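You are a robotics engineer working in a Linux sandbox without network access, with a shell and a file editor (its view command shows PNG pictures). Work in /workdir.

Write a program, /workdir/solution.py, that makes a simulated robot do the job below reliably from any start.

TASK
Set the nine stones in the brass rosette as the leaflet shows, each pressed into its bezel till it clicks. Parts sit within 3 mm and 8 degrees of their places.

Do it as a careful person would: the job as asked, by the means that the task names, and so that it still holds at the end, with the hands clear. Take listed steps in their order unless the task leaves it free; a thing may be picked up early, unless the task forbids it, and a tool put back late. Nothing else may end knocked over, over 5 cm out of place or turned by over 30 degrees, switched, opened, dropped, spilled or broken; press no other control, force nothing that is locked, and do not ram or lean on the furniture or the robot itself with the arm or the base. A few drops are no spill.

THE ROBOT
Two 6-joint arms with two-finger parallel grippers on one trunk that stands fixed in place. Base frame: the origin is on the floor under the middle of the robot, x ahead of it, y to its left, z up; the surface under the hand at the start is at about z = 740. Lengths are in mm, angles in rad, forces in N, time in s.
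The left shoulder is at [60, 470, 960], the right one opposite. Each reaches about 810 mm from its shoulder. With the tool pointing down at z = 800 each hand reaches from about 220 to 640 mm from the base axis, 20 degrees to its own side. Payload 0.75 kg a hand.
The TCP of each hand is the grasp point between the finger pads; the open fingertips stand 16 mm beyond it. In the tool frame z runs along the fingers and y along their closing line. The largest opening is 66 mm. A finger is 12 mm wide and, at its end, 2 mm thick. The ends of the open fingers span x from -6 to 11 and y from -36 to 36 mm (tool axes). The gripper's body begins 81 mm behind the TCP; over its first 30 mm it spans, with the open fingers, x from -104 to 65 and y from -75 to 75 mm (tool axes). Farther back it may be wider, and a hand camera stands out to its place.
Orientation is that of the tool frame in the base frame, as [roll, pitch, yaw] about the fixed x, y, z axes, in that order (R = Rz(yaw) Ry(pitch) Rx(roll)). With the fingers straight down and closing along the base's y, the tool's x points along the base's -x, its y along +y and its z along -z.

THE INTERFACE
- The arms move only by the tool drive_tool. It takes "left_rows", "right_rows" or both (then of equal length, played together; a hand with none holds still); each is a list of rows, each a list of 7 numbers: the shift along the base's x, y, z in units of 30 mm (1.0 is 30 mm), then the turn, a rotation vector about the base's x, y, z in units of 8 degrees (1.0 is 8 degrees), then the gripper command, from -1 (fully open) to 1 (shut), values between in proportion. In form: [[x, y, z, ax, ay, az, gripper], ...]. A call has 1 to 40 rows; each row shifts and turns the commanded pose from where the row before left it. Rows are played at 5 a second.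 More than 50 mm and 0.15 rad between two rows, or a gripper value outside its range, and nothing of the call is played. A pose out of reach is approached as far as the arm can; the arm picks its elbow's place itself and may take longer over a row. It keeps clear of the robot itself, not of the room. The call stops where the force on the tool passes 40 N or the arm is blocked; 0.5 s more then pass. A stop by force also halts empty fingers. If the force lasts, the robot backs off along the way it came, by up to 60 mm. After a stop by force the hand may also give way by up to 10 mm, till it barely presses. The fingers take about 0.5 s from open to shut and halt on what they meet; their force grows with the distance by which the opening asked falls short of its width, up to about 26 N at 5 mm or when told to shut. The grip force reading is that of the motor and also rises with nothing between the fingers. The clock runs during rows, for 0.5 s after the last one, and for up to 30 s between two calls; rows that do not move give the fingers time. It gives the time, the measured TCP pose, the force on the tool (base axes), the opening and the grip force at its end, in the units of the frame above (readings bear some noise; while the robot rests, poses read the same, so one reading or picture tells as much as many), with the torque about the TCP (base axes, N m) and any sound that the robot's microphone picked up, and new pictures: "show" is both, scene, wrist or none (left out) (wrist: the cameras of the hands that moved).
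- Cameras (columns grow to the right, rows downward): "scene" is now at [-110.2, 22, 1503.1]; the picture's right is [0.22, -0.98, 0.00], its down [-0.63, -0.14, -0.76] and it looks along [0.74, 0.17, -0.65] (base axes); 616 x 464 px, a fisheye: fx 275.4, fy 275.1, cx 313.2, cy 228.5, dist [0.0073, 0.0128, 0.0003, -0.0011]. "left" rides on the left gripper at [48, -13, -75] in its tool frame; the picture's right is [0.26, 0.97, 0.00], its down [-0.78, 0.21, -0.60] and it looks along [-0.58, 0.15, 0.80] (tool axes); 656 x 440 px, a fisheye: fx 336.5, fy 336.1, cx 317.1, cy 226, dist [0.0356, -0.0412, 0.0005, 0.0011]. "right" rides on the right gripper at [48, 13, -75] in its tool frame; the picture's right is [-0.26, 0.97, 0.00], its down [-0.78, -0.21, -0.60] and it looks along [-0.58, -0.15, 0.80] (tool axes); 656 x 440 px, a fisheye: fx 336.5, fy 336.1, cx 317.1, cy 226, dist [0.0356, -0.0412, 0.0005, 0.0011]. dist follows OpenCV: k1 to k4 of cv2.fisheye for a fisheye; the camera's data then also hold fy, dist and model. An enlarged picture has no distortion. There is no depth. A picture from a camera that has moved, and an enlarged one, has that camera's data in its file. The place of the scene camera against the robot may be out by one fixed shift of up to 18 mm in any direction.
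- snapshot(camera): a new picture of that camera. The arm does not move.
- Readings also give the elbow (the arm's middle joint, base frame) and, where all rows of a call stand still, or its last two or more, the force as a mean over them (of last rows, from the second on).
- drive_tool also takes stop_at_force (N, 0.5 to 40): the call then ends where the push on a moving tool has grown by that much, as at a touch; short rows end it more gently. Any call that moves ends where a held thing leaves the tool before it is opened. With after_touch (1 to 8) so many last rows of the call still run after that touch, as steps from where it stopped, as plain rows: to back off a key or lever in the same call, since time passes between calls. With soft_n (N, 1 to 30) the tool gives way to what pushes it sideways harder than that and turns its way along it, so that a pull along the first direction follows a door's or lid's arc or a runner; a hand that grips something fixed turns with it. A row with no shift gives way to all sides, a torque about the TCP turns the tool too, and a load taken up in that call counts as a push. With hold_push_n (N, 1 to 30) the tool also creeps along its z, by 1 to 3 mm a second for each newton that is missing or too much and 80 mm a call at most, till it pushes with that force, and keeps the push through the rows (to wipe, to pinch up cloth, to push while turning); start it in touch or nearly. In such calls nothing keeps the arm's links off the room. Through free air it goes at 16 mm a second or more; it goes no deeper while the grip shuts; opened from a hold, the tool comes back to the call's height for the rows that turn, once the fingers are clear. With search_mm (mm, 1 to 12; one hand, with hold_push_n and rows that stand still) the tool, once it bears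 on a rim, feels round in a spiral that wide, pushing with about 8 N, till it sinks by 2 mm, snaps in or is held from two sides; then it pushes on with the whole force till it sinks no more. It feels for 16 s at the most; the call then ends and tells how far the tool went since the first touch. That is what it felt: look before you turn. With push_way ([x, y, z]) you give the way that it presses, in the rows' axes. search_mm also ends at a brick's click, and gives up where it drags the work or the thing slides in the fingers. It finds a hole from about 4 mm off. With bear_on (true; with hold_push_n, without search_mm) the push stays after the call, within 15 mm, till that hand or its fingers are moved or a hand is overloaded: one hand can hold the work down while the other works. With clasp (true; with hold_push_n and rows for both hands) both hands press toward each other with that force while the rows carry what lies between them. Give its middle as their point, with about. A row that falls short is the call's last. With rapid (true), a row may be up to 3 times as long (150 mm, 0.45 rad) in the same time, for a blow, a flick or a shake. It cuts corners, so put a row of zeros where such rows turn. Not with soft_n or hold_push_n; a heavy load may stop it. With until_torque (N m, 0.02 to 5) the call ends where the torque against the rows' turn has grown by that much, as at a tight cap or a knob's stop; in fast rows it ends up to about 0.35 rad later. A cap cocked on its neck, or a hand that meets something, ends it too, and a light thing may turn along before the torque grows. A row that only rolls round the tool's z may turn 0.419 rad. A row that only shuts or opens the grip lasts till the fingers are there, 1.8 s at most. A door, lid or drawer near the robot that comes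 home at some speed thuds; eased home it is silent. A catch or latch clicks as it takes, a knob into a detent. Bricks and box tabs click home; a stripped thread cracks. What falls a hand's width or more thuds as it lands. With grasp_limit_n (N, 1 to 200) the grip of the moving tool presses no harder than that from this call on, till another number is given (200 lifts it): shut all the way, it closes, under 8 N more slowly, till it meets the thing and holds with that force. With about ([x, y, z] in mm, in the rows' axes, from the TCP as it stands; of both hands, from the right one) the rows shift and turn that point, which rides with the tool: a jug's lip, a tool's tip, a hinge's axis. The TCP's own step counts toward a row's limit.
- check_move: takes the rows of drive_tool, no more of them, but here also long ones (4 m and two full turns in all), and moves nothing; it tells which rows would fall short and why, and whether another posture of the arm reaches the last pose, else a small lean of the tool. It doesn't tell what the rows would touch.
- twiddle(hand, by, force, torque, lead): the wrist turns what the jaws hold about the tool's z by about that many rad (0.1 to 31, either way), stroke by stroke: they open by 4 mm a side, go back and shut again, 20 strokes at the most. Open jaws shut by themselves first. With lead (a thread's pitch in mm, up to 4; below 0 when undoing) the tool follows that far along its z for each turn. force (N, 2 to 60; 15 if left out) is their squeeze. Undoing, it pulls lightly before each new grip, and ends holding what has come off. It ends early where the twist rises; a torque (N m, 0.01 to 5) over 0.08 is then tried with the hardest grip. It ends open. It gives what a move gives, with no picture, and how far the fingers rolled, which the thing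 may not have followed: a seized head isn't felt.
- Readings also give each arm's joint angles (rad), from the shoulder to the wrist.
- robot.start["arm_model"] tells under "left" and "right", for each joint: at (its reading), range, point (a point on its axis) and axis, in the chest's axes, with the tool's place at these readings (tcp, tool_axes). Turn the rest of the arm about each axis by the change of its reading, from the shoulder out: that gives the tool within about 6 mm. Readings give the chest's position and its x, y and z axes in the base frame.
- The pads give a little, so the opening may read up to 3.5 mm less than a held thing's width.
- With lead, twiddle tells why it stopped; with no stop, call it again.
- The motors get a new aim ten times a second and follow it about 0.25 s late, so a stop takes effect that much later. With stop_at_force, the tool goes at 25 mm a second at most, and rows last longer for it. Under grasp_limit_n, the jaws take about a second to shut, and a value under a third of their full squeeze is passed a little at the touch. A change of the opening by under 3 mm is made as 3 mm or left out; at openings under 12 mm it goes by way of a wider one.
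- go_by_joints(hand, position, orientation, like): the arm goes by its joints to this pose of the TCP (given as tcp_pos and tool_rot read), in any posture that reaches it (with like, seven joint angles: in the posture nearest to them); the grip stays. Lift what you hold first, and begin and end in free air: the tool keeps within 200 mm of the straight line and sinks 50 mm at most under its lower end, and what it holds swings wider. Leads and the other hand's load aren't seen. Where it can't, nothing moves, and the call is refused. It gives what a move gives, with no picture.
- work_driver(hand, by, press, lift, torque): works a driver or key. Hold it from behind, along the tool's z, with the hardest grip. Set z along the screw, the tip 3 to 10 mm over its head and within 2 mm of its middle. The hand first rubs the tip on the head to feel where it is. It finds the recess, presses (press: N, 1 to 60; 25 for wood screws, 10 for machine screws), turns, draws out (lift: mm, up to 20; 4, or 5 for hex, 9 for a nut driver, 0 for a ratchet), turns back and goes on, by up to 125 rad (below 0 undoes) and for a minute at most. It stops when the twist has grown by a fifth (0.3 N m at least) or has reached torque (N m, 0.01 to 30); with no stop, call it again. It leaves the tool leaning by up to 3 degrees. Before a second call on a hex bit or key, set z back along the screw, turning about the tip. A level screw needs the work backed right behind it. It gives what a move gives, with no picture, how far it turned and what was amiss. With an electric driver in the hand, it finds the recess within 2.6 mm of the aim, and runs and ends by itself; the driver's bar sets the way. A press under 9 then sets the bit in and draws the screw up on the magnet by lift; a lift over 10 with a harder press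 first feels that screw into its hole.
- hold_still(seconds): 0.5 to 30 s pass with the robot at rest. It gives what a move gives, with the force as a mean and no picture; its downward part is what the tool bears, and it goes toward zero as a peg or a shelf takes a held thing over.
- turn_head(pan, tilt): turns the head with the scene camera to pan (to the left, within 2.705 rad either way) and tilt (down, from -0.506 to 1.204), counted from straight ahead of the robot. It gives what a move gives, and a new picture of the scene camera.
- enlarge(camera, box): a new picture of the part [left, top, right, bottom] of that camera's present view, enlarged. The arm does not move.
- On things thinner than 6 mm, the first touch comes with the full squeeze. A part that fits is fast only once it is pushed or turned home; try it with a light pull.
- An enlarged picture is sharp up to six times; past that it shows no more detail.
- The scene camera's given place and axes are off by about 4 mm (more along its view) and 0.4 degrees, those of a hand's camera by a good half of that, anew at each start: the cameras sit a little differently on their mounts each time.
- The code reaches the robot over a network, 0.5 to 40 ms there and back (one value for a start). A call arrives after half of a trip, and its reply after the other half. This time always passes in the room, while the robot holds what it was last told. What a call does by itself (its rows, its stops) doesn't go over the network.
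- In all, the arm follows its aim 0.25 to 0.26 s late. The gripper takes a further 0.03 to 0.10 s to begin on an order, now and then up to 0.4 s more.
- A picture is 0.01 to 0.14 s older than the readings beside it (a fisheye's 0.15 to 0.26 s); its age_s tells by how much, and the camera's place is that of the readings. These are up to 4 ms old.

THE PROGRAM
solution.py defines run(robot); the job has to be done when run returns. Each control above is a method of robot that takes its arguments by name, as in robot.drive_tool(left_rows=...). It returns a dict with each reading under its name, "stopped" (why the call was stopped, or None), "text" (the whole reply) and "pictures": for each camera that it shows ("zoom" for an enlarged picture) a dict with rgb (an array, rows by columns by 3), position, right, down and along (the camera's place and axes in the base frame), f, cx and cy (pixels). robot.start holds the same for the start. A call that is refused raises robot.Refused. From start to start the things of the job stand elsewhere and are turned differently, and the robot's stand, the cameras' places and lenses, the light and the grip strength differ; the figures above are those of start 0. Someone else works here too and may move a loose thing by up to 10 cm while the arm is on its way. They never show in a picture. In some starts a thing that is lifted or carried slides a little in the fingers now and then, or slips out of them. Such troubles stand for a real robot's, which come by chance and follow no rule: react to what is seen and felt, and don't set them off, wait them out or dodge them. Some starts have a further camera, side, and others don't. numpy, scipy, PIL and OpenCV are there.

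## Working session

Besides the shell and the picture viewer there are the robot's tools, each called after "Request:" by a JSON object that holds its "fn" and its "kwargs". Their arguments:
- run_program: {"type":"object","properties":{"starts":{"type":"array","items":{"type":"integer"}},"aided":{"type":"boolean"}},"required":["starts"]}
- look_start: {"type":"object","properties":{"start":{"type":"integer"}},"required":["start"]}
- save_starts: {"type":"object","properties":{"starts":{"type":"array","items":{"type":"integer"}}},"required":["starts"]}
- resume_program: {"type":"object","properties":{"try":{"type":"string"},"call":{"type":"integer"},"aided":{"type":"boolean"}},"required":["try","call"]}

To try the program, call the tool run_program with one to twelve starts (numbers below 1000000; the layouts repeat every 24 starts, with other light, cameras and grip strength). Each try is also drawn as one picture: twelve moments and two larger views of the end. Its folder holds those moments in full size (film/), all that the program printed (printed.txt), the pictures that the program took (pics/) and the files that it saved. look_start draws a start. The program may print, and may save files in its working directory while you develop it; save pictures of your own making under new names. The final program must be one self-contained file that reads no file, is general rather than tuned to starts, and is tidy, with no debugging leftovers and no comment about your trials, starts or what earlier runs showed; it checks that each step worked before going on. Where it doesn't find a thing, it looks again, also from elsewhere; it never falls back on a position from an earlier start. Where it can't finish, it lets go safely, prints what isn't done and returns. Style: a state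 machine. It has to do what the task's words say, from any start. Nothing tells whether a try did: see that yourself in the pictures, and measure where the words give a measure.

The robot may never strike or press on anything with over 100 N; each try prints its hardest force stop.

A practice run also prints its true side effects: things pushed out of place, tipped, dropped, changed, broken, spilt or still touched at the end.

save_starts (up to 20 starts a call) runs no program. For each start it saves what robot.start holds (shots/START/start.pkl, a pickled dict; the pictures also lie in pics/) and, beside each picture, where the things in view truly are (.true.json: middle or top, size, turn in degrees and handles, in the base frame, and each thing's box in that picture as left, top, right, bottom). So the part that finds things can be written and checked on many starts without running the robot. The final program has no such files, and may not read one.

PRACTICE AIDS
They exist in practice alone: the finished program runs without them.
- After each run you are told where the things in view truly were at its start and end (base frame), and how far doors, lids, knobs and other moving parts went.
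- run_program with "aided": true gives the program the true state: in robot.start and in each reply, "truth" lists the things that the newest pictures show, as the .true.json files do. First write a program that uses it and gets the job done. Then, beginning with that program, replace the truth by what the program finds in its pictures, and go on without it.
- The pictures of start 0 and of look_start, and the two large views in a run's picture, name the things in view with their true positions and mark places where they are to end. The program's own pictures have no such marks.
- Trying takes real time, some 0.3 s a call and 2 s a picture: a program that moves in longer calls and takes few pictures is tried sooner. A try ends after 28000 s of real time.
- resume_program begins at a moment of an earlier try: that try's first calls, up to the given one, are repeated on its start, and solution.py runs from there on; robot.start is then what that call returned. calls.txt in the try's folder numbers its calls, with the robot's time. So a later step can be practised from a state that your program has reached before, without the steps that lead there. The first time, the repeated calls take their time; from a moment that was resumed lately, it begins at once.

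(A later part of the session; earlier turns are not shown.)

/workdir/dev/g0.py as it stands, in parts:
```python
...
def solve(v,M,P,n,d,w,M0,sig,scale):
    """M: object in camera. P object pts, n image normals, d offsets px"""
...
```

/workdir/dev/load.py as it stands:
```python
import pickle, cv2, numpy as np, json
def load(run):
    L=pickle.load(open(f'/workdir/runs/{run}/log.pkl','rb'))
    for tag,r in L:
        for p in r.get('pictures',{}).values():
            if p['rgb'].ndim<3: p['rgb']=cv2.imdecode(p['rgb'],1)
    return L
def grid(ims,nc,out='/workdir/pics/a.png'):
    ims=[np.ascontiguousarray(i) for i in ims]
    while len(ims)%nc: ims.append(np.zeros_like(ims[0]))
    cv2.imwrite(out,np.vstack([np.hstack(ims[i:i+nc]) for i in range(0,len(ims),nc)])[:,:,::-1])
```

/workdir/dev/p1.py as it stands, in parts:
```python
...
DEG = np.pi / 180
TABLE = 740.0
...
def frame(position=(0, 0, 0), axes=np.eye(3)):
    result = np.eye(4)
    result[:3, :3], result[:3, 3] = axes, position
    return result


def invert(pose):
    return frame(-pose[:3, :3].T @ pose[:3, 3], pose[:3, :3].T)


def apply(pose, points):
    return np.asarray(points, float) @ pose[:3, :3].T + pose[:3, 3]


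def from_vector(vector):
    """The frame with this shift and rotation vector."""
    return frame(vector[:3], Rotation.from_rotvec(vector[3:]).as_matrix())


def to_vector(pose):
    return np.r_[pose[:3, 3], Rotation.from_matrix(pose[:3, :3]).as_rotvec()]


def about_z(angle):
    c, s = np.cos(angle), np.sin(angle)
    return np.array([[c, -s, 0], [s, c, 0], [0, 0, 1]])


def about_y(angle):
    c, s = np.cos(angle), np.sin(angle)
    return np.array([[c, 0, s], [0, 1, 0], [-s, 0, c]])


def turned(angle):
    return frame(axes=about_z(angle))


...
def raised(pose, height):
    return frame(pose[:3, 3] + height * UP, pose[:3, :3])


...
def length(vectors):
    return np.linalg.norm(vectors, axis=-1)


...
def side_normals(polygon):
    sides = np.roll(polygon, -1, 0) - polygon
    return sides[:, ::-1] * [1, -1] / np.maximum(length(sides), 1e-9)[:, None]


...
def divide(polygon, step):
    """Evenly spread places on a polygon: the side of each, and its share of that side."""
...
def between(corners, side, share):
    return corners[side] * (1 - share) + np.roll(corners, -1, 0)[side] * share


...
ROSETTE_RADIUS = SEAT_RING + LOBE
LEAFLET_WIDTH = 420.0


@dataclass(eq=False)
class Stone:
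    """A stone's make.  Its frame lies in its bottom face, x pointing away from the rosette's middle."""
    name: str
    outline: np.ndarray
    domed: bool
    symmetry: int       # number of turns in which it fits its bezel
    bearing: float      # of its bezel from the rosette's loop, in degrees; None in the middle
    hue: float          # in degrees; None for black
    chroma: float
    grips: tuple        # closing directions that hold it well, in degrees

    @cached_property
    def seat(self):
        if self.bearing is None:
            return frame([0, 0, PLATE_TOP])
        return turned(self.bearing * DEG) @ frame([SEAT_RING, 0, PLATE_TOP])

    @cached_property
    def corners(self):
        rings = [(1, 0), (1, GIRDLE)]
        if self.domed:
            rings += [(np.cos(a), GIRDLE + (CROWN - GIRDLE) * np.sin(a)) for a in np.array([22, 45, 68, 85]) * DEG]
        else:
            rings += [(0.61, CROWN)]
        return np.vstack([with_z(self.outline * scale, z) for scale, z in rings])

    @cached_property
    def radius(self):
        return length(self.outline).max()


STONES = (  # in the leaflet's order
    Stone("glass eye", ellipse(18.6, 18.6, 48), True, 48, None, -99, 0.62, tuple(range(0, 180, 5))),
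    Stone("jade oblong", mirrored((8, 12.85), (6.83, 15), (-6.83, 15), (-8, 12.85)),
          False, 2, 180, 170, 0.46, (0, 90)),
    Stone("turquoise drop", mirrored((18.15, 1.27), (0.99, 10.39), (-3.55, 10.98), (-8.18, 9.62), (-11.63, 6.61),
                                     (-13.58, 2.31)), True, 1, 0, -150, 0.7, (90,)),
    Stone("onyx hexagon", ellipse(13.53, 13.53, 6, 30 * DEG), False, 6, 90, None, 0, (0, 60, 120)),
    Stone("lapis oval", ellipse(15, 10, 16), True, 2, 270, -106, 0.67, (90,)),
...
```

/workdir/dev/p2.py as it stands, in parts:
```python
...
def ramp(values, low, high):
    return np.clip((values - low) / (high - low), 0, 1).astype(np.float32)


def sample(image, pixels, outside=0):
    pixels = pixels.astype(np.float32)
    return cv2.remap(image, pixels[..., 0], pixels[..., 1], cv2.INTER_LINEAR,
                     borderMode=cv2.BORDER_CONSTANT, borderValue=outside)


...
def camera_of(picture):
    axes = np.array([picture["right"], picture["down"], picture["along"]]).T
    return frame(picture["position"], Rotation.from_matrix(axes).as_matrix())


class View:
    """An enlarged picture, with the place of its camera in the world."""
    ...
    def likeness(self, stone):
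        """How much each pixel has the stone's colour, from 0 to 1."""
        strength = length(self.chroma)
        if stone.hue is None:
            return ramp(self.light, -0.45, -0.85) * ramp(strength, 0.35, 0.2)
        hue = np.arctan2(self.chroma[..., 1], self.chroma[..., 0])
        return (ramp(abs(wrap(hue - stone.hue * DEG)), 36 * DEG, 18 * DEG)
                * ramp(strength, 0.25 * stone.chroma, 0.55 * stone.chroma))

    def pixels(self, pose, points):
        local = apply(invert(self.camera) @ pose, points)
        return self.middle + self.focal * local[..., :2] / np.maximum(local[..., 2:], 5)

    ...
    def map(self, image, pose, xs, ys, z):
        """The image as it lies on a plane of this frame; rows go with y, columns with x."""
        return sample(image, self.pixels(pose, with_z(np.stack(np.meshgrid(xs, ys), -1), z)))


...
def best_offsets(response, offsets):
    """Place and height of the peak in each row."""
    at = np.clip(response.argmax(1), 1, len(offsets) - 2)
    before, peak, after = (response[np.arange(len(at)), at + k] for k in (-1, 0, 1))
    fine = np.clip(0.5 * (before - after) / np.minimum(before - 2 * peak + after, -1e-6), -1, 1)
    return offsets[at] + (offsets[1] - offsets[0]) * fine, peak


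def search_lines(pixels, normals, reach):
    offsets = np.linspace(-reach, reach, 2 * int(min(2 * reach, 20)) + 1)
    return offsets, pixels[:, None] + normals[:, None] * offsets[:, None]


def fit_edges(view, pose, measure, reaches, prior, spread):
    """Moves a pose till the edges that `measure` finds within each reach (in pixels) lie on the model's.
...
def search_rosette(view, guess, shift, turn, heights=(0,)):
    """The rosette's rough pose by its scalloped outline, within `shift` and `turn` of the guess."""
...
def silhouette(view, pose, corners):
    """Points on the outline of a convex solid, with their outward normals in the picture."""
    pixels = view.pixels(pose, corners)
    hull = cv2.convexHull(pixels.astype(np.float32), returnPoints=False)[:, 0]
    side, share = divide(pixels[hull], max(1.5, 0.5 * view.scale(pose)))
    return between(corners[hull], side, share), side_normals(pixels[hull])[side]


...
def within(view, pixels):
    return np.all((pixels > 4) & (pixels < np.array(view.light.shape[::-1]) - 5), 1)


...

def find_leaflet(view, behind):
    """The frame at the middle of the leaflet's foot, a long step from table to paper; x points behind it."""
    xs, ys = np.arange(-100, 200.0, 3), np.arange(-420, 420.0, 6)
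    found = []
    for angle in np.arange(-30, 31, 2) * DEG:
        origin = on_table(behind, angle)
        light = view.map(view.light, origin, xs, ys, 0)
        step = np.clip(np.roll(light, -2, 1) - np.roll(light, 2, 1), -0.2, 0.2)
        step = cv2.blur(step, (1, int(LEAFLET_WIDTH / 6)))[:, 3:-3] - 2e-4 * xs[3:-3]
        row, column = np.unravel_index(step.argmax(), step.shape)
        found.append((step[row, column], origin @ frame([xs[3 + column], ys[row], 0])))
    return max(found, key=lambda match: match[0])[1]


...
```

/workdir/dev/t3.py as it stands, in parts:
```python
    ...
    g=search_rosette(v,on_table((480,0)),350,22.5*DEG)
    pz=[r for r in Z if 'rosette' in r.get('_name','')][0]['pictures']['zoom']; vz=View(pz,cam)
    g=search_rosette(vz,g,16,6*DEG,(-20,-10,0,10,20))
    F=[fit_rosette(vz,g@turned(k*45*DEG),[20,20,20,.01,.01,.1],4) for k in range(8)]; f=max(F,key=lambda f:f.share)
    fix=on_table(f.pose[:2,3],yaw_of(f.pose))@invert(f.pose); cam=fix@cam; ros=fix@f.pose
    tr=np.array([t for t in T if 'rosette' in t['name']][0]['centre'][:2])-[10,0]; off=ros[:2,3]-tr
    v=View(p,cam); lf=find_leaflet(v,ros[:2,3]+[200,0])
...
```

View /workdir/pics/b.png

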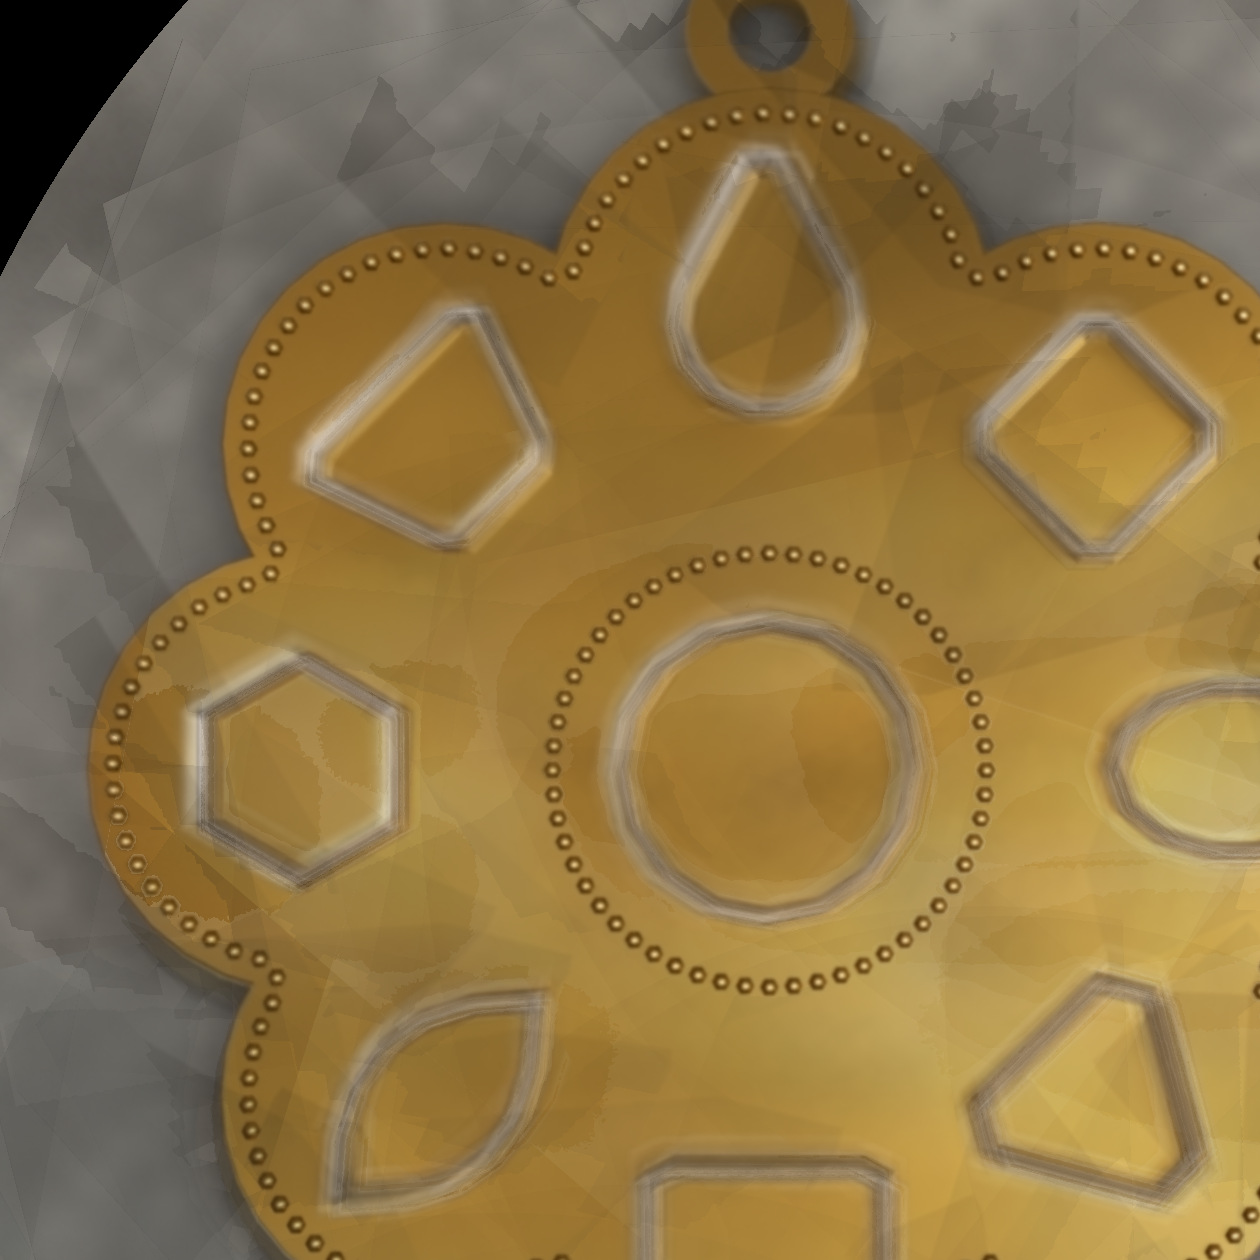

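```bash
cd /workdir; python3 - <<'E'
import sys; sys.path.insert(0,'dev')
from load import *
for s in (0,1,2):
    L=load(f'008_start{s}'); print([(t,r.get('_name')) for t,r in L]); print([t['name'] for t in L[3][1]['truth']])
E
```

```text
[('start', None), ('go left', None), ('go right', None), ('head', None), ('zoom scene', None), ('zoom scene', 'citrine triangle stone'), ('zoom scene', 'glass eye cabochon'), ('go left', None), ('zoom left', None), ('go left', None), ('zoom left', None), ('go right', None), ('zoom right', None), ('go right', None), ('zoom right', None)]
['turquoise drop stone', 'carnelian square stone', 'lapis oval stone', 'citrine triangle stone', 'jade oblong stone', 'rose quartz marquise stone', 'onyx hexagon stone', 'amethyst trapeze stone', 'glass eye cabochon']
[('start', None), ('go left', None), ('go right', None), ('head', None), ('zoom scene', None), ('zoom scene', 'turquoise drop stone'), ('zoom scene', 'carnelian square stone'), ('zoom scene', 'lapis oval stone'), ('zoom scene', 'citrine triangle stone'), ('zoom scene', 'jade oblong stone'), ('zoom scene', 'amethyst trapeze stone'), ('go left', None), ('zoom left', None), ('go left', None), ('zoom left', None), ('go right', None), ('zoom right', None), ('go right', None), ('zoom right', None)]
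['turquoise drop stone', 'carnelian square stone', 'lapis oval stone', 'citrine triangle stone', 'jade oblong stone', 'rose quartz marquise stone', 'onyx hexagon stone', 'amethyst trapeze stone', 'glass eye cabochon']
[('start', None), ('go left', None), ('go right', None), ('head', None), ('zoom scene', None), ('zoom scene', 'turquoise drop stone'), ('zoom scene', 'carnelian square stone'), ('zoom scene', 'citrine triangle stone'), ('go left', None), ('zoom left', None), ('go left', None), ('zoom left', None), ('go right', None), ('zoom right', None), ('go right', None), ('zoom right', None)]
['turquoise drop stone', 'carnelian square stone', 'lapis oval stone', 'citrine triangle stone', 'jade oblong stone', 'rose quartz marquise stone', 'onyx hexagon stone', 'amethyst trapeze stone', 'glass eye cabochon']
```

```bash
cd /workdir; python3 - <<'E'
s=open('dev/t3.py').read()
s=s.replace("pz=[r for r in Z if 'rosette' in r.get('_name','')][0]['pictures']['zoom']; vz=View(pz,cam)","vz=v")
s=s.replace("[t for t in T if 'rosette' in t['name']][0]","[t for t in json.load(open(f'shots/{s}/pics/000_scene.true.json'))['things'] if 'rosette' in t['name']][0]")
s=s.replace("g=search_rosette(vz,g,16,6*DEG,(-20,-10,0,10,20))","")
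s=s.replace("[20,20,20,.01,.01,.1],4)","[20,20,1,.001,.001,.1],4)")
open('dev/t3.py','w').write(s)
E
python3 dev/t3.py
```

```text
0 [71. 86.] dz 1.9 tilt 0.03 yaw -0.28 [8.3 2.8] leaf [206.9  30.3] 2 0.3s
     drop:4,366 squa:1 oval:2,518 tria:4,363,316[0.98 4 -0] oblo:3 marq:2,269 hexa:7 trap:2 eye:7,523[1.00 3 1]
1 [66. 80.] dz 3.3 tilt 0.05 yaw -0.21 [  4.3 -11.2] leaf [228.8  -7. ] -2 0.3s
     drop:3,336[1.00 3 -2] squa:3[0.99 3 0] oval:2,347[0.98 1 -4] tria:4,286,136[1.00 3 -0] oblo:2[1.00 3 -1] marq:4,61 hexa:6 trap:6[0.97 7 -1] eye:6,356
2 [66. 79.] dz 3.3 tilt 0.05 yaw -0.13 [3.5 1.4] leaf [213.1 -59.6] 2 0.2s
     drop:2,118[1.00 3 -0] squa:2[1.00 3 -0] oval:2,418 tria:4,213,309[0.90 4 -1] oblo:2 marq:2,117 hexa:4 trap:6 eye:7,426
3 [68. 79.] dz 2.5 tilt 0.04 yaw 0.07 [ 6. -4.] leaf [169.9 -14.1] 4 0.2s
     drop:1,259[1.00 1 1] squa:0[0.99 1 0] oval:1,94[1.00 0 1] oblo:1 marq:0,198 hexa:3[0.97 1 1] trap:3[1.00 2 1] eye:91,5[0.99 1 0]
4 [67. 79.] dz 2.2 tilt 0.04 yaw -0.30 [-2.9  9. ] leaf [176.5  -8.8] -8 0.2s
     drop:3,93 squa:2 oval:3,342[0.88 3 -1] tria:5,395,340 oblo:6 marq:2,331 hexa:7,459 trap:5 eye:339,8[0.96 0 0]
5 [73. 86.] dz 2.6 tilt 0.04 yaw -0.21 [12.   1.9] leaf [229.6   0.9] -10 0.3s
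     drop:5,251[0.92 4 -13] squa:1 oval:3,383 tria:1,290,131 oblo:1 marq:241,6 hexa:5 trap:5 eye:381,4[0.97 1 0]
6 [74. 88.] dz 1.1 tilt 0.02 yaw -0.21 [-0.4 -3.2] leaf [232.5   1.5] -8 0.2s
     drop:7,205 squa:1,747 oval:1,334 oblo:3[0.99 1 0] marq:2,398[1.00 3 1] hexa:5 trap:3[1.00 3 -0] eye:338,6[0.99 2 -3]
7 [72. 85.] dz 2.6 tilt 0.04 yaw -0.09 [-5.7 -0.1] leaf [208.  24.] 0 0.2s
     drop:1,284[1.00 2 -1] squa:3[1.00 4 -0] oval:4,477[0.93 4 -2] tria:2,277,242 oblo:1[0.96 2 -1] marq:3,315[0.86 3 9] hexa:6,540,522[0.94 3 2] trap:6 eye:4,482
8 [67. 78.] dz 2.5 tilt 0.04 yaw -0.01 [18.1 -9.4] leaf [212.1  40.3] -14 0.2s
     drop:6,132[1.00 6 0] squa:4,803 oval:5,151 tria:6,249,497 oblo:8 marq:3,111 hexa:6[0.95 4 -0] trap:8 eye:162,9,19[0.85 4 1]
9 [69. 82.] dz 2.9 tilt 0.04 yaw 0.04 [3.  0.2] leaf [205.8 -53.7] 4 0.3s
     drop:3,205 squa:2[1.00 3 1] oval:2,523 tria:1,375,177[1.00 1 -0] oblo:1[1.00 1 -1] marq:3,283[0.95 2 -3] hexa:3 trap:1[0.99 1 -1] eye:8,534
10 [67. 81.] dz 0.8 tilt 0.01 yaw -0.07 [-9.1 -2.5] leaf [224.9  30.9] 2 0.3s
     drop:3,353[1.00 2 1] squa:2[1.00 1 1] oval:2,465[0.94 1 4] tria:2,266,345[0.99 3 0] oblo:2 marq:3,347 hexa:3,386 trap:3[0.99 1 1] eye:9,471[0.98 1 -1]
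11 [72. 87.] dz 3.3 tilt 0.05 yaw -0.21 [11.4 -8.9] leaf [226.  54.] 0 0.2s
     drop:2,183[1.00 3 -1] squa:0[1.00 0 0] oval:1,367[0.85 1 -1] tria:4,366,304[0.99 3 0] oblo:3 marq:2,222 hexa:6[0.82 2 -0] trap:1[0.99 0 -1] eye:6,376[0.95 3 4]
```

View /workdir/pics/b.png

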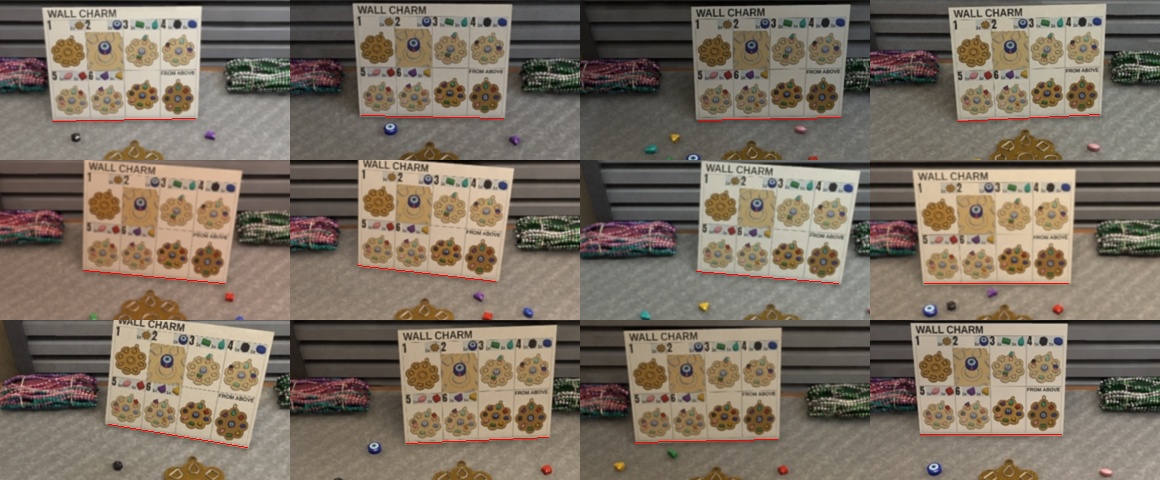

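```bash
cd /workdir; cat > dev/t4.py <<'E'
from t1 import *
np.set_printoptions(precision=2,suppress=True,linewidth=160)
def finger(p,w,side):
    x0,x1,y0,y1,s0,s1,t0,t1=p
    return np.array([[x,side*(w/2+y),16-d] for d in(0,16) for x in(x0-s0*d,x1+s1*d) for y in(y0+t0*d,y1+t1*d)])
D=[]
for s in range(12):
    L=load(f'008_start{s}')
    for h in('left','right'):
        V=[]
        for t,r in L:
            if t=='zoom '+h:
                S=r['_state']; p=r['pictures']['zoom']; T=frame(S[h+'_tcp_pos'],Rotation.from_euler('xyz',S[h+'_tool_rot']).as_matrix())
                V.append((View(p,invert(T)@camera_of(p)),S[h+'_width']))
        D.append([V,np.eye(4),h])
print([(d[0][0][0].camera[:3,3],d[0][0][1],d[0][1][1]) for d in D[:4]])
p=np.array([-1.4,8.3,0,1.6,.39,.27,.11,.25])
def meas(V,pose,p,reach):
    out=[]
    for v,w in V:
        for side in(-1,1):
            C=finger(p,w,side); px=v.pixels(pose,C); hull=cv2.convexHull(px.astype('f'),returnPoints=False)[:,0]; sd,sh=divide(px[hull],3)
            P=between(C[hull],sd,sh); n=side_normals(px[hull])[sd]; k=P[:,2]>0.5; 
            dP=np.array([between(finger(p+e,w,side)[hull],sd,sh)-P for e in np.eye(8)])[:,k]; P=P[k]; n=n[k]
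            off,ln=search_lines(v.pixels(pose,P),n,reach); st=n[:,None]*max(1,reach/8)
            d,wt=best_offsets(sample(v.raw[...,1],ln+st)-sample(v.raw[...,1],ln-st),off); out.append((P,n,d,ramp(wt,5,25),within(v,v.pixels(pose,P)),dP.transpose(1,0,2)))
    return [np.concatenate(a) for a in zip(*out)]
for it,reach in enumerate((25,16,10,6,4,3,3,3,3)):
    H=np.diag([1,1,1,1,100,100,100,100.])*.3; b=np.zeros(8); sh=[]
    for d in D:
        V,pose,h=d; v=V[0][0]
        f=fit_edges(v,pose,lambda q,r:meas(V,q,p,r)[:5],[reach]*2,np.eye(4),[2,2,2,.002,.002,.002]); d[1]=pose=f.pose; sh.append(f.share)
        P,n,off,w,vis,dP=meas(V,pose,p,reach); tc=invert(v.camera)@pose; lo=apply(tc,P); g=np.c_[n,-np.sum(n*lo[:,:2],1)/lo[:,2]]@tc[:3,:3]*v.focal/lo[:,2:]
        J=np.c_[g,np.cross(P,g)]; K=np.einsum('npj,nj->np',dP,g); W=w*vis/(1+(off/max(.7,reach/4))**2)**2*.3; Pr=np.diag(1/np.array([2,2,2,.002,.002,.002])**2)
        A=J.T@(J*W[:,None])+Pr; B=J.T@(K*W[:,None]); gj=J.T@(W*-off)+Pr@to_vector(pose)
        H+=K.T@(K*W[:,None])-B.T@np.linalg.solve(A,B); b+=K.T@(W*-off)-B.T@np.linalg.solve(A,gj)
    if it>1: p=p-np.linalg.solve(H,b)
    print(it,np.mean(sh).round(2),np.min(sh).round(2),p)
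X=np.array([to_vector(d[1])[:3] for d in D]); print(X[::2].T,X[1::2].T,X.mean(0),X.std(0),sep='\n')
ims=[]
for V,pose,h in D[:3]:
  for v,w in V:
    im=(255*(v.raw/255)**.6).astype('u1')
    for q in v.pixels(pose,meas([(v,w)],pose,p,3)[0][::2]): cv2.circle(im,tuple(np.int32(q*16)),14,(255,0,0),-1,cv2.LINE_AA,4)
    ims.append(im[220:520])
grid(ims,2)
E
python3 dev/t4.py
```

```text
[(array([ 47.65, -14.04, -74.99]), 66.0, 23.2), (array([ 47.13,  11.52, -75.55]), 66.0, 23.2), (array([ 47.5 , -13.86, -75.21]), 65.9, 23.4), (array([ 46.76,  11.47, -75.41]), 65.9, 23.0)]
0 0.84 0.66 [-1.4   8.3   0.    1.6   0.39  0.27  0.11  0.25]
1 0.89 0.76 [-1.4   8.3   0.    1.6   0.39  0.27  0.11  0.25]
2 0.9 0.76 [-1.49  8.48 -0.1   1.52  0.35  0.22  0.09  0.38]
3 0.97 0.87 [-1.5   8.5  -0.1   1.52  0.35  0.2   0.09  0.44]
4 0.96 0.83 [-1.51  8.49 -0.1   1.53  0.35  0.19  0.09  0.45]
5 0.96 0.77 [-1.52  8.49 -0.09  1.54  0.35  0.19  0.09  0.46]
6 0.96 0.78 [-1.52  8.49 -0.09  1.55  0.35  0.19  0.09  0.46]
7 0.96 0.78 [-1.52  8.48 -0.09  1.56  0.35  0.19  0.09  0.46]
8 0.96 0.79 [-1.52  8.48 -0.09  1.56  0.35  0.19  0.09  0.46]
[[-0.05 -0.07 -4.73 -0.2  -0.54 -0.17  0.23  0.97  1.24  1.46  1.92 -0.05]
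 [-2.2  -1.71 -1.92 -5.52 -3.08 -4.52  1.    1.4   0.34 -1.71 -1.66 -4.99]
 [-1.47  0.43  2.7   0.22 -0.41 -0.24 -0.39 -2.55  1.62 -3.1  -0.93 -1.08]]
[[ 0.56  2.7  -0.1  -0.75 -1.09 -1.49  0.87  0.91 -2.44  2.02  0.77 -1.95]
 [-0.9  -0.77 -1.21 -2.79 -0.3  -1.12 -3.63 -1.14  0.37  1.53 -0.07 -3.6 ]
 [-2.96 -5.05 -2.39 -1.18  0.84 -1.04 -1.5   0.78  0.66 -1.53 -3.88 -2.68]]
[ 0.   -1.59 -1.05]
[1.56 1.9  1.77]
```

View /workdir/pics/a.png

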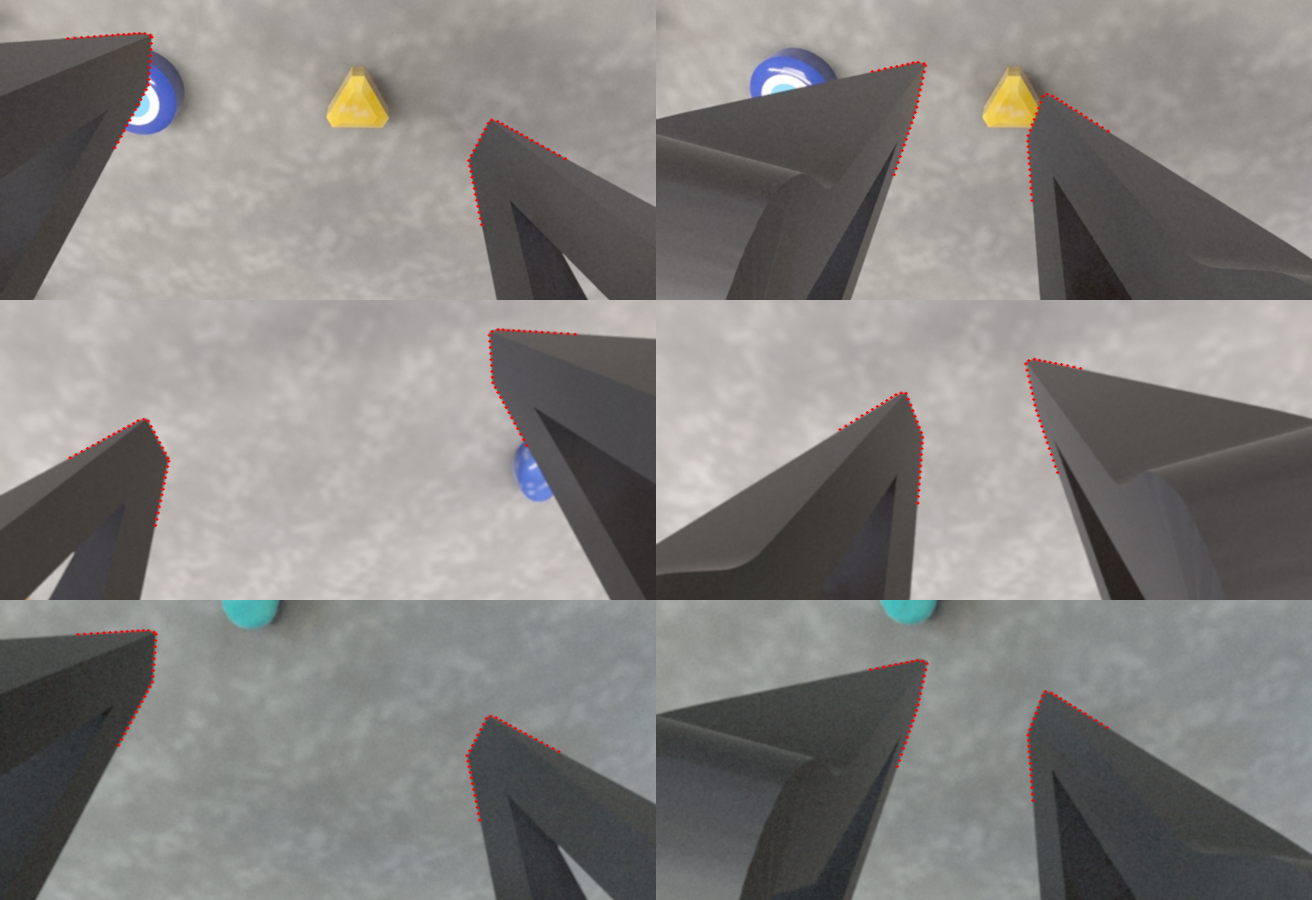

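```bash
cd /workdir; python3 - <<'E'
s=open('dev/p1.py').read()
import re
s=s.replace("    grips: tuple        # closing directions that hold it well, in degrees\n","")
for a in (", tuple(range(0, 180, 5)))",", (0, 90))",", (90,))",", (0, 60, 120))",", (0,))"): s=s.replace(a,")")
s=s.replace('''        return length(self.outline).max()
''','''        return length(self.outline).max()

    @cached_property
    def grips(self):
        return pinches(self.outline, GRIP_HEIGHT)
''')
s=s.replace('''@dataclass(eq=False)
class Stone:''','''@dataclass
class Grip:
    place: np.ndarray   # of the hand in the frame of the thing held
    width: float
    risk: float         # how readily the thing turns or slides out of it


def pinches(outline, height):
    """For each closing direction, the best place for the fingertips on an upright prism."""
    rim = between(outline, *divide(outline, 0.1))

    def span(angle, across):
        local = rim @ about_z(angle)[:2, :2]
        touched = local[abs(local[:, 0] - across) < 4.5, 1]
        return touched.min(), touched.max()

    def pinch(angle, across):
        low, high = span(angle, across)
        width = high - low
        sliding = max(width - np.ptp(span(angle, across + step)) for step in (-2, 0, 2)) / 4
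        turning = max(width - np.ptp(span(angle + step, across)) for step in (-0.1, 0, 0.1)) / (0.1 * width)
        place = turned(angle) @ frame([across, (low + high) / 2, height])
        return Grip(place, width, sliding + turning + 0.01 * abs(across) + 0.002 * width)

    return [min((pinch(angle, across) for across in range(-4, 5)), key=lambda grip: grip.risk)
            for angle in np.arange(0, 360, 5) * DEG]


@dataclass(eq=False)
class Stone:''')
s=s.replace("LEAFLET_WIDTH = 420.0","LEAFLET_WIDTH = 420.0\nGRIP_HEIGHT = 6.5               # of the fingertips over a stone's bottom")
s+='''
def finger(opening, side, height=16):
    """The end of a finger in the hand's frame: origin between the fingertips, y across them, z to the wrist."""
    return np.array([[x, side * (opening / 2 + y), z] for z in (0, height)
                     for x in (-5 - 0.19 * z, 5 + 0.35 * z) for y in (0.09 * z - 0.1, 1.55 + 0.46 * z)])

'''
open('dev/p1.py','w').write(s)
s=open('dev/p2.py').read()
s=s.replace('''def find_leaflet(''','''def fit_fingers(view, opening):
    """Fits the ends of both fingers in a view whose camera is placed in the hand's frame."""
    def measure(pose, reach):
        points, normals = (np.concatenate(part) for part in
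                           zip(*(silhouette(view, pose, finger(opening, side)) for side in (-1, 1))))
        pixels = view.pixels(pose, points)
        offsets, lines = search_lines(pixels, normals, reach)
        step = normals[:, None] * max(1, reach / 8)
        found, strength = best_offsets(sample(view.light, lines + step) - sample(view.light, lines - step), offsets)
        return points, normals, found, ramp(strength, 0.05, 0.25), within(view, pixels) & (points[:, 2] < 15.5)

    return fit_edges(view, np.eye(4), measure, (40, 30, 20, 12, 7, 4, 3, 3), np.eye(4), (3, 3, 3, 1e-4, 1e-4, 1e-4))


def find_leaflet(''')
s=s.replace('''                * ramp(strength, 0.25 * stone.chroma, 0.55 * stone.chroma))''','''                * ramp(strength, 0.25 * stone.chroma, 0.55 * stone.chroma)
                * ramp(strength, 3.0 * stone.chroma, 2.2 * stone.chroma))''')
open('dev/p2.py','w').write(s)
E
cat > dev/p3.py <<'E'

# ---------------------------------------------------------------- the arms

class Setback(Exception):
    """A step didn't work out; the program lets go, looks again and goes on from what it sees."""


UPPER_ARM, UPPER_BEND, FOREARM, WRIST = np.hypot(59.55, 300), np.arctan2(59.55, 300), 300.0, 199.8
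HAND = frame([3.5, 0, 16], np.diag([-1.0, 1.0, -1.0]))  # in the tool's frame
HAND_BODY = np.array([[x, y, z] for x in (-62, 108) for y in (-75, 75) for z in (97, 127)], float)
HAND_BOX = [150, 10, 490, 350]  # the part of a hand camera's picture that is enlarged
JOINT_LOW = np.array([-3.0, -1.7, 0.4, -1.0, 0.16, -2.9])
JOINT_HIGH = np.array([3.0, 1.17, 2.9, 1.0, 2.1, 2.9])
FRICTION = np.array([2.5, 17, 8, 4, 5, 2]) / 1000  # how far a joint's aim leads it, to either side
DROOP = np.array([0, -18, 0, 0, 0, 0]) / 1000
LEVERS = np.array([500, 500, 400, 200, 200, 30])  # mm at the fingertips for each rad
FULL_OPENING = 66.0
# Errors of the readings: joint offsets, sag of three joints, shift of the base, offset of the hand.
ERROR_SPREAD = np.r_[[0.04] * 6, [0.015] * 3, 12, 12, 5, [1.5] * 3, [0.005] * 3]


class Arm:
    """One arm: where its hand truly is, and moves that make up for the friction in its joints."""

    def __init__(self, robot, side):
        self.robot, self.side = robot, side
        self.sense = -1 if side == "left" else 1
        self.shoulder = np.array([60, -470.0 * self.sense, 960])
        self.errors = np.zeros(len(ERROR_SPREAD))
        self.sightings = []
        self.eye = None         # the camera in the hand's frame
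        self.opening = FULL_OPENING
        self.droop = DROOP.copy()
        self.friction = FRICTION.copy()
        self.heading = np.zeros(6)  # the way each joint went last
        self.parked = False
        self.read(robot.start)
        self.aim = self.joints

    # Kinematics

    def tool_at(self, joints):
        waist = about_z(self.sense * joints[0])
        forearm = waist @ about_y(joints[1] + joints[2])
        axes = forearm @ about_z(self.sense * joints[3]) @ about_y(joints[4]) @ about_z(self.sense * joints[5])
        upper = waist @ about_y(joints[1] + UPPER_BEND)
        return frame(self.shoulder + UPPER_ARM * upper[:, 2] + FOREARM * forearm[:, 2] + WRIST * axes[:, 2], axes)

    def joints_for_tool(self, tool):
        wrist = tool[:3, 3] - WRIST * tool[:3, 2] - self.shoulder
        bend = np.arccos(np.clip((wrist @ wrist - UPPER_ARM ** 2 - FOREARM ** 2) / (2 * UPPER_ARM * FOREARM), -1, 1))
        upper = (np.arctan2(length(wrist[:2]), wrist[2])
                 - np.arctan2(FOREARM * np.sin(bend), UPPER_ARM + FOREARM * np.cos(bend)))
        waist = np.arctan2(wrist[1], wrist[0])
        rest = (about_z(waist) @ about_y(upper + bend)).T @ tool[:3, :3]
        return np.array([self.sense * waist, upper - UPPER_BEND, bend + UPPER_BEND,
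                         self.sense * np.arctan2(rest[1, 2], rest[0, 2]), np.arccos(np.clip(rest[2, 2], -1, 1)),
                         self.sense * np.arctan2(rest[2, 1], -rest[2, 0])])

    @staticmethod
    def misreading(joints, errors):
        pitches = np.cumsum(joints[[1, 2, 4]]) + [UPPER_BEND, 0, 0]
        overhang = np.cumsum((np.sin(pitches) * [UPPER_ARM, FOREARM, WRIST])[::-1])[::-1]
        result = errors[:6].copy()
        result[[1, 2, 4]] += errors[6:9] * (overhang - [500, 250, 0]) / 500
        return result

    def hand_at(self, joints, errors):
        tool = self.tool_at(joints + self.misreading(joints, errors))
        return frame(errors[9:12]) @ tool @ HAND @ from_vector(errors[12:])

    def joints_for(self, hand):
        """The joint readings at which the hand truly has this pose."""
        true = self.joints_for_tool(frame(-self.errors[9:12]) @ hand @ invert(HAND @ from_vector(self.errors[12:])))
        return true - self.misreading(true - self.errors[:6], self.errors)

    def margin(self, hand):
        """How far the nearest joint stays from its limit at this pose; below 0 if it is out of reach."""
        joints = self.joints_for(hand)
        return min((joints - JOINT_LOW).min(), (JOINT_HIGH - joints).min())

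    def bearing(self, spot):
        way = spot[:2] - self.shoulder[:2]
        return np.arctan2(way[1], way[0])

    def distance(self, spots):
        return length(spots[..., :2] - self.shoulder[:2])

    @property
    def hand(self):
        return self.hand_at(self.joints, self.errors)

    # Seeing and calibrating

    def look(self):
        picture = self.robot.enlarge(camera=self.side, box=HAND_BOX)["pictures"]["zoom"]
        if self.eye is None:
            given = invert(self.tool_at(self.joints) @ HAND) @ camera_of(picture)
            fit = fit_fingers(View(picture, given), self.width)
            dbg('fingers', self.side, fit.share, fit.pose[:3, 3])  #dbg
            if fit.share < 0.5:
                raise Setback("the %s hand's camera doesn't show its fingertips" % self.side)
            self.eye = invert(fit.pose) @ given
        return View(picture, self.hand @ self.eye)

    def learn(self, view, seen, known, spread):
        """Refits the arm's errors to one more sighting of a known frame; returns how that moves what was seen."""
        sighting = (self.joints, self.eye @ invert(view.camera) @ seen, invert(known), np.array(spread))
        apart = [old for old in self.sightings if abs(old[0] - self.joints).max() > 0.08]
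        self.sightings = apart[-30:] + [sighting]

        def misfit(scaled):
            errors = scaled * ERROR_SPREAD
            return np.concatenate([scaled] + [to_vector(back @ self.hand_at(joints, errors) @ local) / sigma
                                              for joints, local, back, sigma in self.sightings])

        before = self.hand
        self.errors = least_squares(misfit, self.errors / ERROR_SPREAD, loss="soft_l1", f_scale=2, max_nfev=12).x * ERROR_SPREAD
        change = self.hand @ invert(before)
        view.camera = change @ view.camera
        dbg('learn', self.side, 'before', to_vector(invert(known) @ seen) * MD, 'after', to_vector(invert(known) @ change @ seen) * MD)  #dbg
        return change

    # Moving

    def read(self, reply):
        side = self.side
        axes = Rotation.from_euler("xyz", reply[side + "_tool_rot"]).as_matrix()
        self.joints = self.joints_for_tool(frame(reply[side + "_tcp_pos"], axes))
        self.width = reply[side + "_width"]
        self.force = np.array(reply.get(side + "_mean force", reply[side + "_contact_force"]))
        self.text = reply["text"]

    def play(self, aims, rest=2):
        """Sends the arm through these joint aims, one row each, and lets it come to rest."""
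        grip = 1 - 2 * self.opening / FULL_OPENING
        tools = [self.tool_at(aim) for aim in (self.aim, *aims)]
        rows = []
        for start, end in zip(tools, tools[1:]):
            shift = (end[:3, 3] - start[:3, 3]) / 30
            turn = to_vector(end @ invert(start))[3:] / (8 * DEG)
            parts = int(max(length(shift) / 1.6, length(turn) / 1.05)) + 1
            rows += [[*map(float, np.r_[shift, turn] / parts), grip]] * parts
        rows += [[0.0] * 6 + [grip]] * rest
        self.parked = False
        for first in range(0, len(rows), 40):
            reply = self.robot.drive_tool(**{self.side + "_rows": rows[first:first + 40]})
            self.read(reply)
            if reply["stopped"]:
                self.aim = self.joints
                raise Setback("the %s arm was stopped: %s" % (self.side, reply["stopped"]))
        if aims:
            self.aim = aims[-1]
        trace(self)  #dbg

    def way(self, goal, step):
        """Joint readings along a straight, gently begun and ended line to the goal."""
        first, last = self.joints, self.joints_for(goal)
        if self.margin(goal) < -0.04:
            raise Setback("a pose is out of the %s arm's reach" % self.side)
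        start = self.hand[:3, 3]
        count = int(1.5 * max(length(goal[:3, 3] - start) / step, abs(last - first).max() / 0.12)) + 1
        times = np.arange(1, count + 1) / count
        way = []
        for share in times ** 2 * (3 - 2 * times):
            axes = self.hand_at(first + share * (last - first), self.errors)[:3, :3]
            way.append(self.joints_for(frame(start + share * (goal[:3, 3] - start), axes)))
        return way

    def move(self, goal, step=35, free=True):
        """Moves the hand to a pose.  In `free` air the miss teaches how far the joints droop."""
        aims, reached, aim = [], self.joints, self.aim
        for joints in self.way(goal, step):
            going = abs(joints - reached) * LEVERS > 0.12
            self.heading = np.where(going, np.sign(joints - reached), self.heading)
            aim = np.where(going, joints + self.droop + self.heading * self.friction, aim)
            reached = np.where(going, joints, reached)
            aims.append(aim)
        moved = aim != self.aim
        self.goal = reached  #dbg
        self.play(aims)
        if free:
            self.droop = np.where(moved, self.aim - self.joints - self.heading * self.friction, self.droop)

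    def miss(self, goal):
        return goal[:3, 3] - self.hand[:3, 3]

    def settle(self, goal, tolerance, tries=5):
        """Moves to a pose and corrects till the hand is within the tolerance, twice that in height."""
        for _ in range(tries):
            self.move(goal)
            dbg('   settle', self.miss(goal), level=2)  #dbg
            if length(self.miss(goal) * [1, 1, 0.5]) < tolerance:
                return True
        return False

    def set_opening(self, opening):
        self.opening = float(np.clip(opening, 0, FULL_OPENING))
        self.play([], rest=4)

    def rise(self, height):
        """Goes straight up till the fingertips are at least this high over the table."""
        hand = self.hand
        if hand[2, 3] < TABLE + height - 10:
            self.move(raised(hand, TABLE + height - hand[2, 3]), free=False)

    def park(self):
        """Takes the hand out of the scene camera's way; going by joints also makes its aim known exactly."""
        if self.parked:
            return
        tool = frame([300, -450 * self.sense, 1000], HAND[:3, :3])
        self.rise(110)
        self.aim = self.joints_for_tool(tool)
        reply = self.robot.go_by_joints(hand=self.side, position=tool[:3, 3].tolist(), orientation=[np.pi, 0.0, np.pi],
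                                        like=np.insert(self.aim, 2, 0).tolist())
        self.read(reply)
        self.parked = True

E
cat > dev/hook.py <<'E'

import pickle, time, traceback
np.set_printoptions(precision=2, suppress=True, linewidth=200)
MD = np.array([1, 1, 1, 1 / DEG, 1 / DEG, 1 / DEG])
LOG, TRACE, KEEP, NCALL = [], [], [], [0]
OUT = []
def dbg(*a, level=1):
    OUT.append('%d %s' % (NCALL[0], ' '.join('%.2f' % v if isinstance(v, float) else str(v) for v in a)))
def trace(arm):
    TRACE.append(dict(call=NCALL[0], side=arm.side, aim=arm.aim.copy(), q=arm.joints.copy(), goal=getattr(arm, 'goal', None), heading=arm.heading.copy(), force=arm.force, width=arm.width, opening=arm.opening, errors=arm.errors.copy()))
def keep(kind, view, **kw):
    KEEP.append(dict(kind=kind, call=getattr(view, 'call', NCALL[0]), camera=view.camera.copy(), **kw))
class Rec:
    def __init__(s, robot): s._r = robot; s.start = robot.start; s.Refused = robot.Refused; LOG.append(('start', {}, s._strip(robot.start)))
    def _strip(s, r): return {k: ({c: {a: b for a, b in p.items() if a != 'rgb'} for c, p in v.items()} if k == 'pictures' else v) for k, v in r.items()}
    def __getattr__(s, name):
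        def f(**kw):
            r = getattr(s._r, name)(**kw); NCALL[0] += 1; LOG.append((name, kw, s._strip(r)))
            extra = [l for l in r.get('text', '').split('\n') if l and not l.startswith(('clock', 'left_', 'right_', 'chest', 'head', 'left joints', 'right joints', 'truth'))]
            if extra and name != 'enlarge': dbg('TEXT', str(extra)[:300])
            return r
        return f
_main = globals().get('run')
def run(robot):
    t0 = time.process_time()
    try: (globals().get('experiment') or _main)(Rec(robot))
    except Exception: print(traceback.format_exc()[-900:]); dbg(traceback.format_exc())
    finally:
        dbg('cpu', time.process_time() - t0)
        pickle.dump(dict(log=LOG, trace=TRACE, keep=KEEP), open('log.pkl', 'wb')); open('dbg.txt', 'w').write('\n'.join(OUT) + '\n')
E
cat > dev/mk.sh <<'E'
#!/bin/bash
cd /workdir; cat dev/p[0-9].py dev/hook.py > dev/core.py
if [ "$1" == "final" ]; then cat dev/p[0-9].py | grep -v '#dbg$' > solution.py; else cat dev/core.py $1 > solution.py; fi
E
dev/mk.sh; python3 - <<'E'
import sys,time; sys.path.insert(0,'dev')
from core import *
class R: start={'right_tool_rot':[3.14,0,3.14],'right_tcp_pos':[300,-100,1000],'right_width':66,'right_contact_force':[0,0,0],'text':''}
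a=Arm(R,'right')
print('r   '+' '.join('   lean %2d    '%l for l in (0,10,20,28,35,45)))
for r in range(240,740,30):
    print(r,' | '.join('%.2f %.2f %5.2f'%(q[1],q[2],q[4]*np.sign(np.cos(q[3]))) for q in [a.joints_for(frame([60+r,-470,746],about_y(-l*DEG))) for l in (0,10,20,28,35,45)]))
t=time.time()
for s in STONES: print(s.name[:12].ljust(12),' '.join('%2d'%(g.risk*100) for g in s.grips[:36]))
print(time.time()-t)
E
```

```text
r      lean  0        lean 10        lean 20        lean 28        lean 35        lean 45    
240 0.23 2.51  0.40 | 0.18 2.64  0.14 | 0.18 2.77 -0.16 | 0.24 2.86 -0.44 | 0.34 2.93 -0.74 | 0.62 2.98 -1.24
270 0.28 2.40  0.46 | 0.23 2.54  0.20 | 0.22 2.67 -0.09 | 0.25 2.76 -0.36 | 0.33 2.83 -0.62 | 0.53 2.89 -1.06
300 0.34 2.29  0.51 | 0.28 2.43  0.26 | 0.26 2.56 -0.03 | 0.28 2.65 -0.28 | 0.33 2.73 -0.53 | 0.48 2.80 -0.93
330 0.40 2.17  0.57 | 0.33 2.32  0.32 | 0.31 2.45  0.03 | 0.32 2.55 -0.21 | 0.35 2.62 -0.45 | 0.47 2.70 -0.81
360 0.46 2.05  0.64 | 0.39 2.20  0.38 | 0.35 2.34  0.10 | 0.36 2.44 -0.14 | 0.38 2.52 -0.37 | 0.47 2.60 -0.72
390 0.52 1.92  0.70 | 0.45 2.08  0.44 | 0.41 2.23  0.16 | 0.40 2.33 -0.08 | 0.42 2.41 -0.30 | 0.49 2.50 -0.63
420 0.58 1.79  0.77 | 0.51 1.96  0.50 | 0.46 2.11  0.22 | 0.45 2.21 -0.01 | 0.46 2.30 -0.22 | 0.51 2.39 -0.55
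450 0.65 1.65  0.84 | 0.57 1.82  0.57 | 0.52 1.98  0.29 | 0.50 2.10  0.06 | 0.50 2.18 -0.15 | 0.54 2.28 -0.47
480 0.73 1.49  0.92 | 0.64 1.68  0.64 | 0.58 1.85  0.36 | 0.56 1.97  0.13 | 0.55 2.06 -0.08 | 0.58 2.17 -0.39
510 0.82 1.31  1.01 | 0.72 1.53  0.72 | 0.65 1.71  0.43 | 0.62 1.84  0.20 | 0.61 1.94 -0.01 | 0.63 2.05 -0.31
540 0.92 1.11  1.11 | 0.80 1.36  0.81 | 0.72 1.56  0.51 | 0.68 1.70  0.27 | 0.67 1.80  0.06 | 0.67 1.92 -0.24
570 1.05 0.85  1.24 | 0.90 1.17  0.90 | 0.80 1.40  0.59 | 0.75 1.55  0.35 | 0.73 1.66  0.14 | 0.73 1.79 -0.16
600 1.28 0.37  1.48 | 1.02 0.93  1.03 | 0.89 1.21  0.69 | 0.83 1.38  0.44 | 0.80 1.51  0.22 | 0.79 1.64 -0.08
630 1.37 0.20  1.57 | 1.20 0.56  1.21 | 1.00 0.98  0.81 | 0.92 1.19  0.54 | 0.88 1.33  0.32 | 0.86 1.49  0.01
660 1.37 0.20  1.57 | 1.38 0.20  1.39 | 1.16 0.66  0.97 | 1.04 0.96  0.66 | 0.98 1.14  0.42 | 0.94 1.32  0.10
690 1.37 0.20  1.57 | 1.38 0.20  1.39 | 1.39 0.20  1.21 | 1.20 0.62  0.83 | 1.10 0.89  0.55 | 1.03 1.11  0.21
720 1.37 0.20  1.57 | 1.38 0.20  1.39 | 1.39 0.20  1.21 | 1.41 0.20  1.05 | 1.30 0.47  0.76 | 1.15 0.86  0.35
glass eye     7  7  8  7  8  8  7  8  8  7  7  8  7  8  8  7  8  8  7  7  8  7  8  8  7  8  8  7  7  8  7  8  8  7  8  8
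jade oblong   6 31 41 29 19 12 21 39 84 100 114 105 93 83 77 70 66 46  3 46 65 71 76 86 92 104 113 99 84 39 21 12 19 29 42 31
turquoise dr 10  7  5  4 11  9 13 29 31 48 59 63 74 37 34 27 17 10  6 10 17 27 34 37 74 63 59 48 31 29 13  9 11  4  5  7
onyx hexagon 10 18 27 47 46 35  4 35 47 47 27 19 10 19 27 48 46 35  4 35 46 47 27 18 10 18 27 46 46 35  4 35 46 47 27 19
lapis oval    8  3 15 38 30 26 51 52 52 31 42 52 50 27 18 18 28 19 10 19 28 18 19 27 49 51 42 31 51 52 51 26 30 38 15  3
rose quartz   8  5  3 35 38 28 36 55 62 70 68 61 67 76 87 89 51 20 11 20 51 89 87 74 67 61 69 70 63 55 36 28 39 35  3  5
carnelian sq  4 37 53 60 64 58 26 18  9  5  9 18 26 57 63 60 55 37  4 37 54 59 63 58 27 18  9  5  9 18 26 57 64 59 54 37
amethyst tra 39 41 33 14  6 26 24 14 17 22 21 31 70 60 56 52 50 37  4 37 50 52 56 61 70 31 21 22 17 15 24 25  6 14 33 41
citrine tria 13 23 39 39 34 21  4 20 34 38 39 22 13 23 39 39 33 21  4 21 33 40 40 23 13 23 39 40 33 20  4 21 33 40 38 23
0.7408196926116943
```

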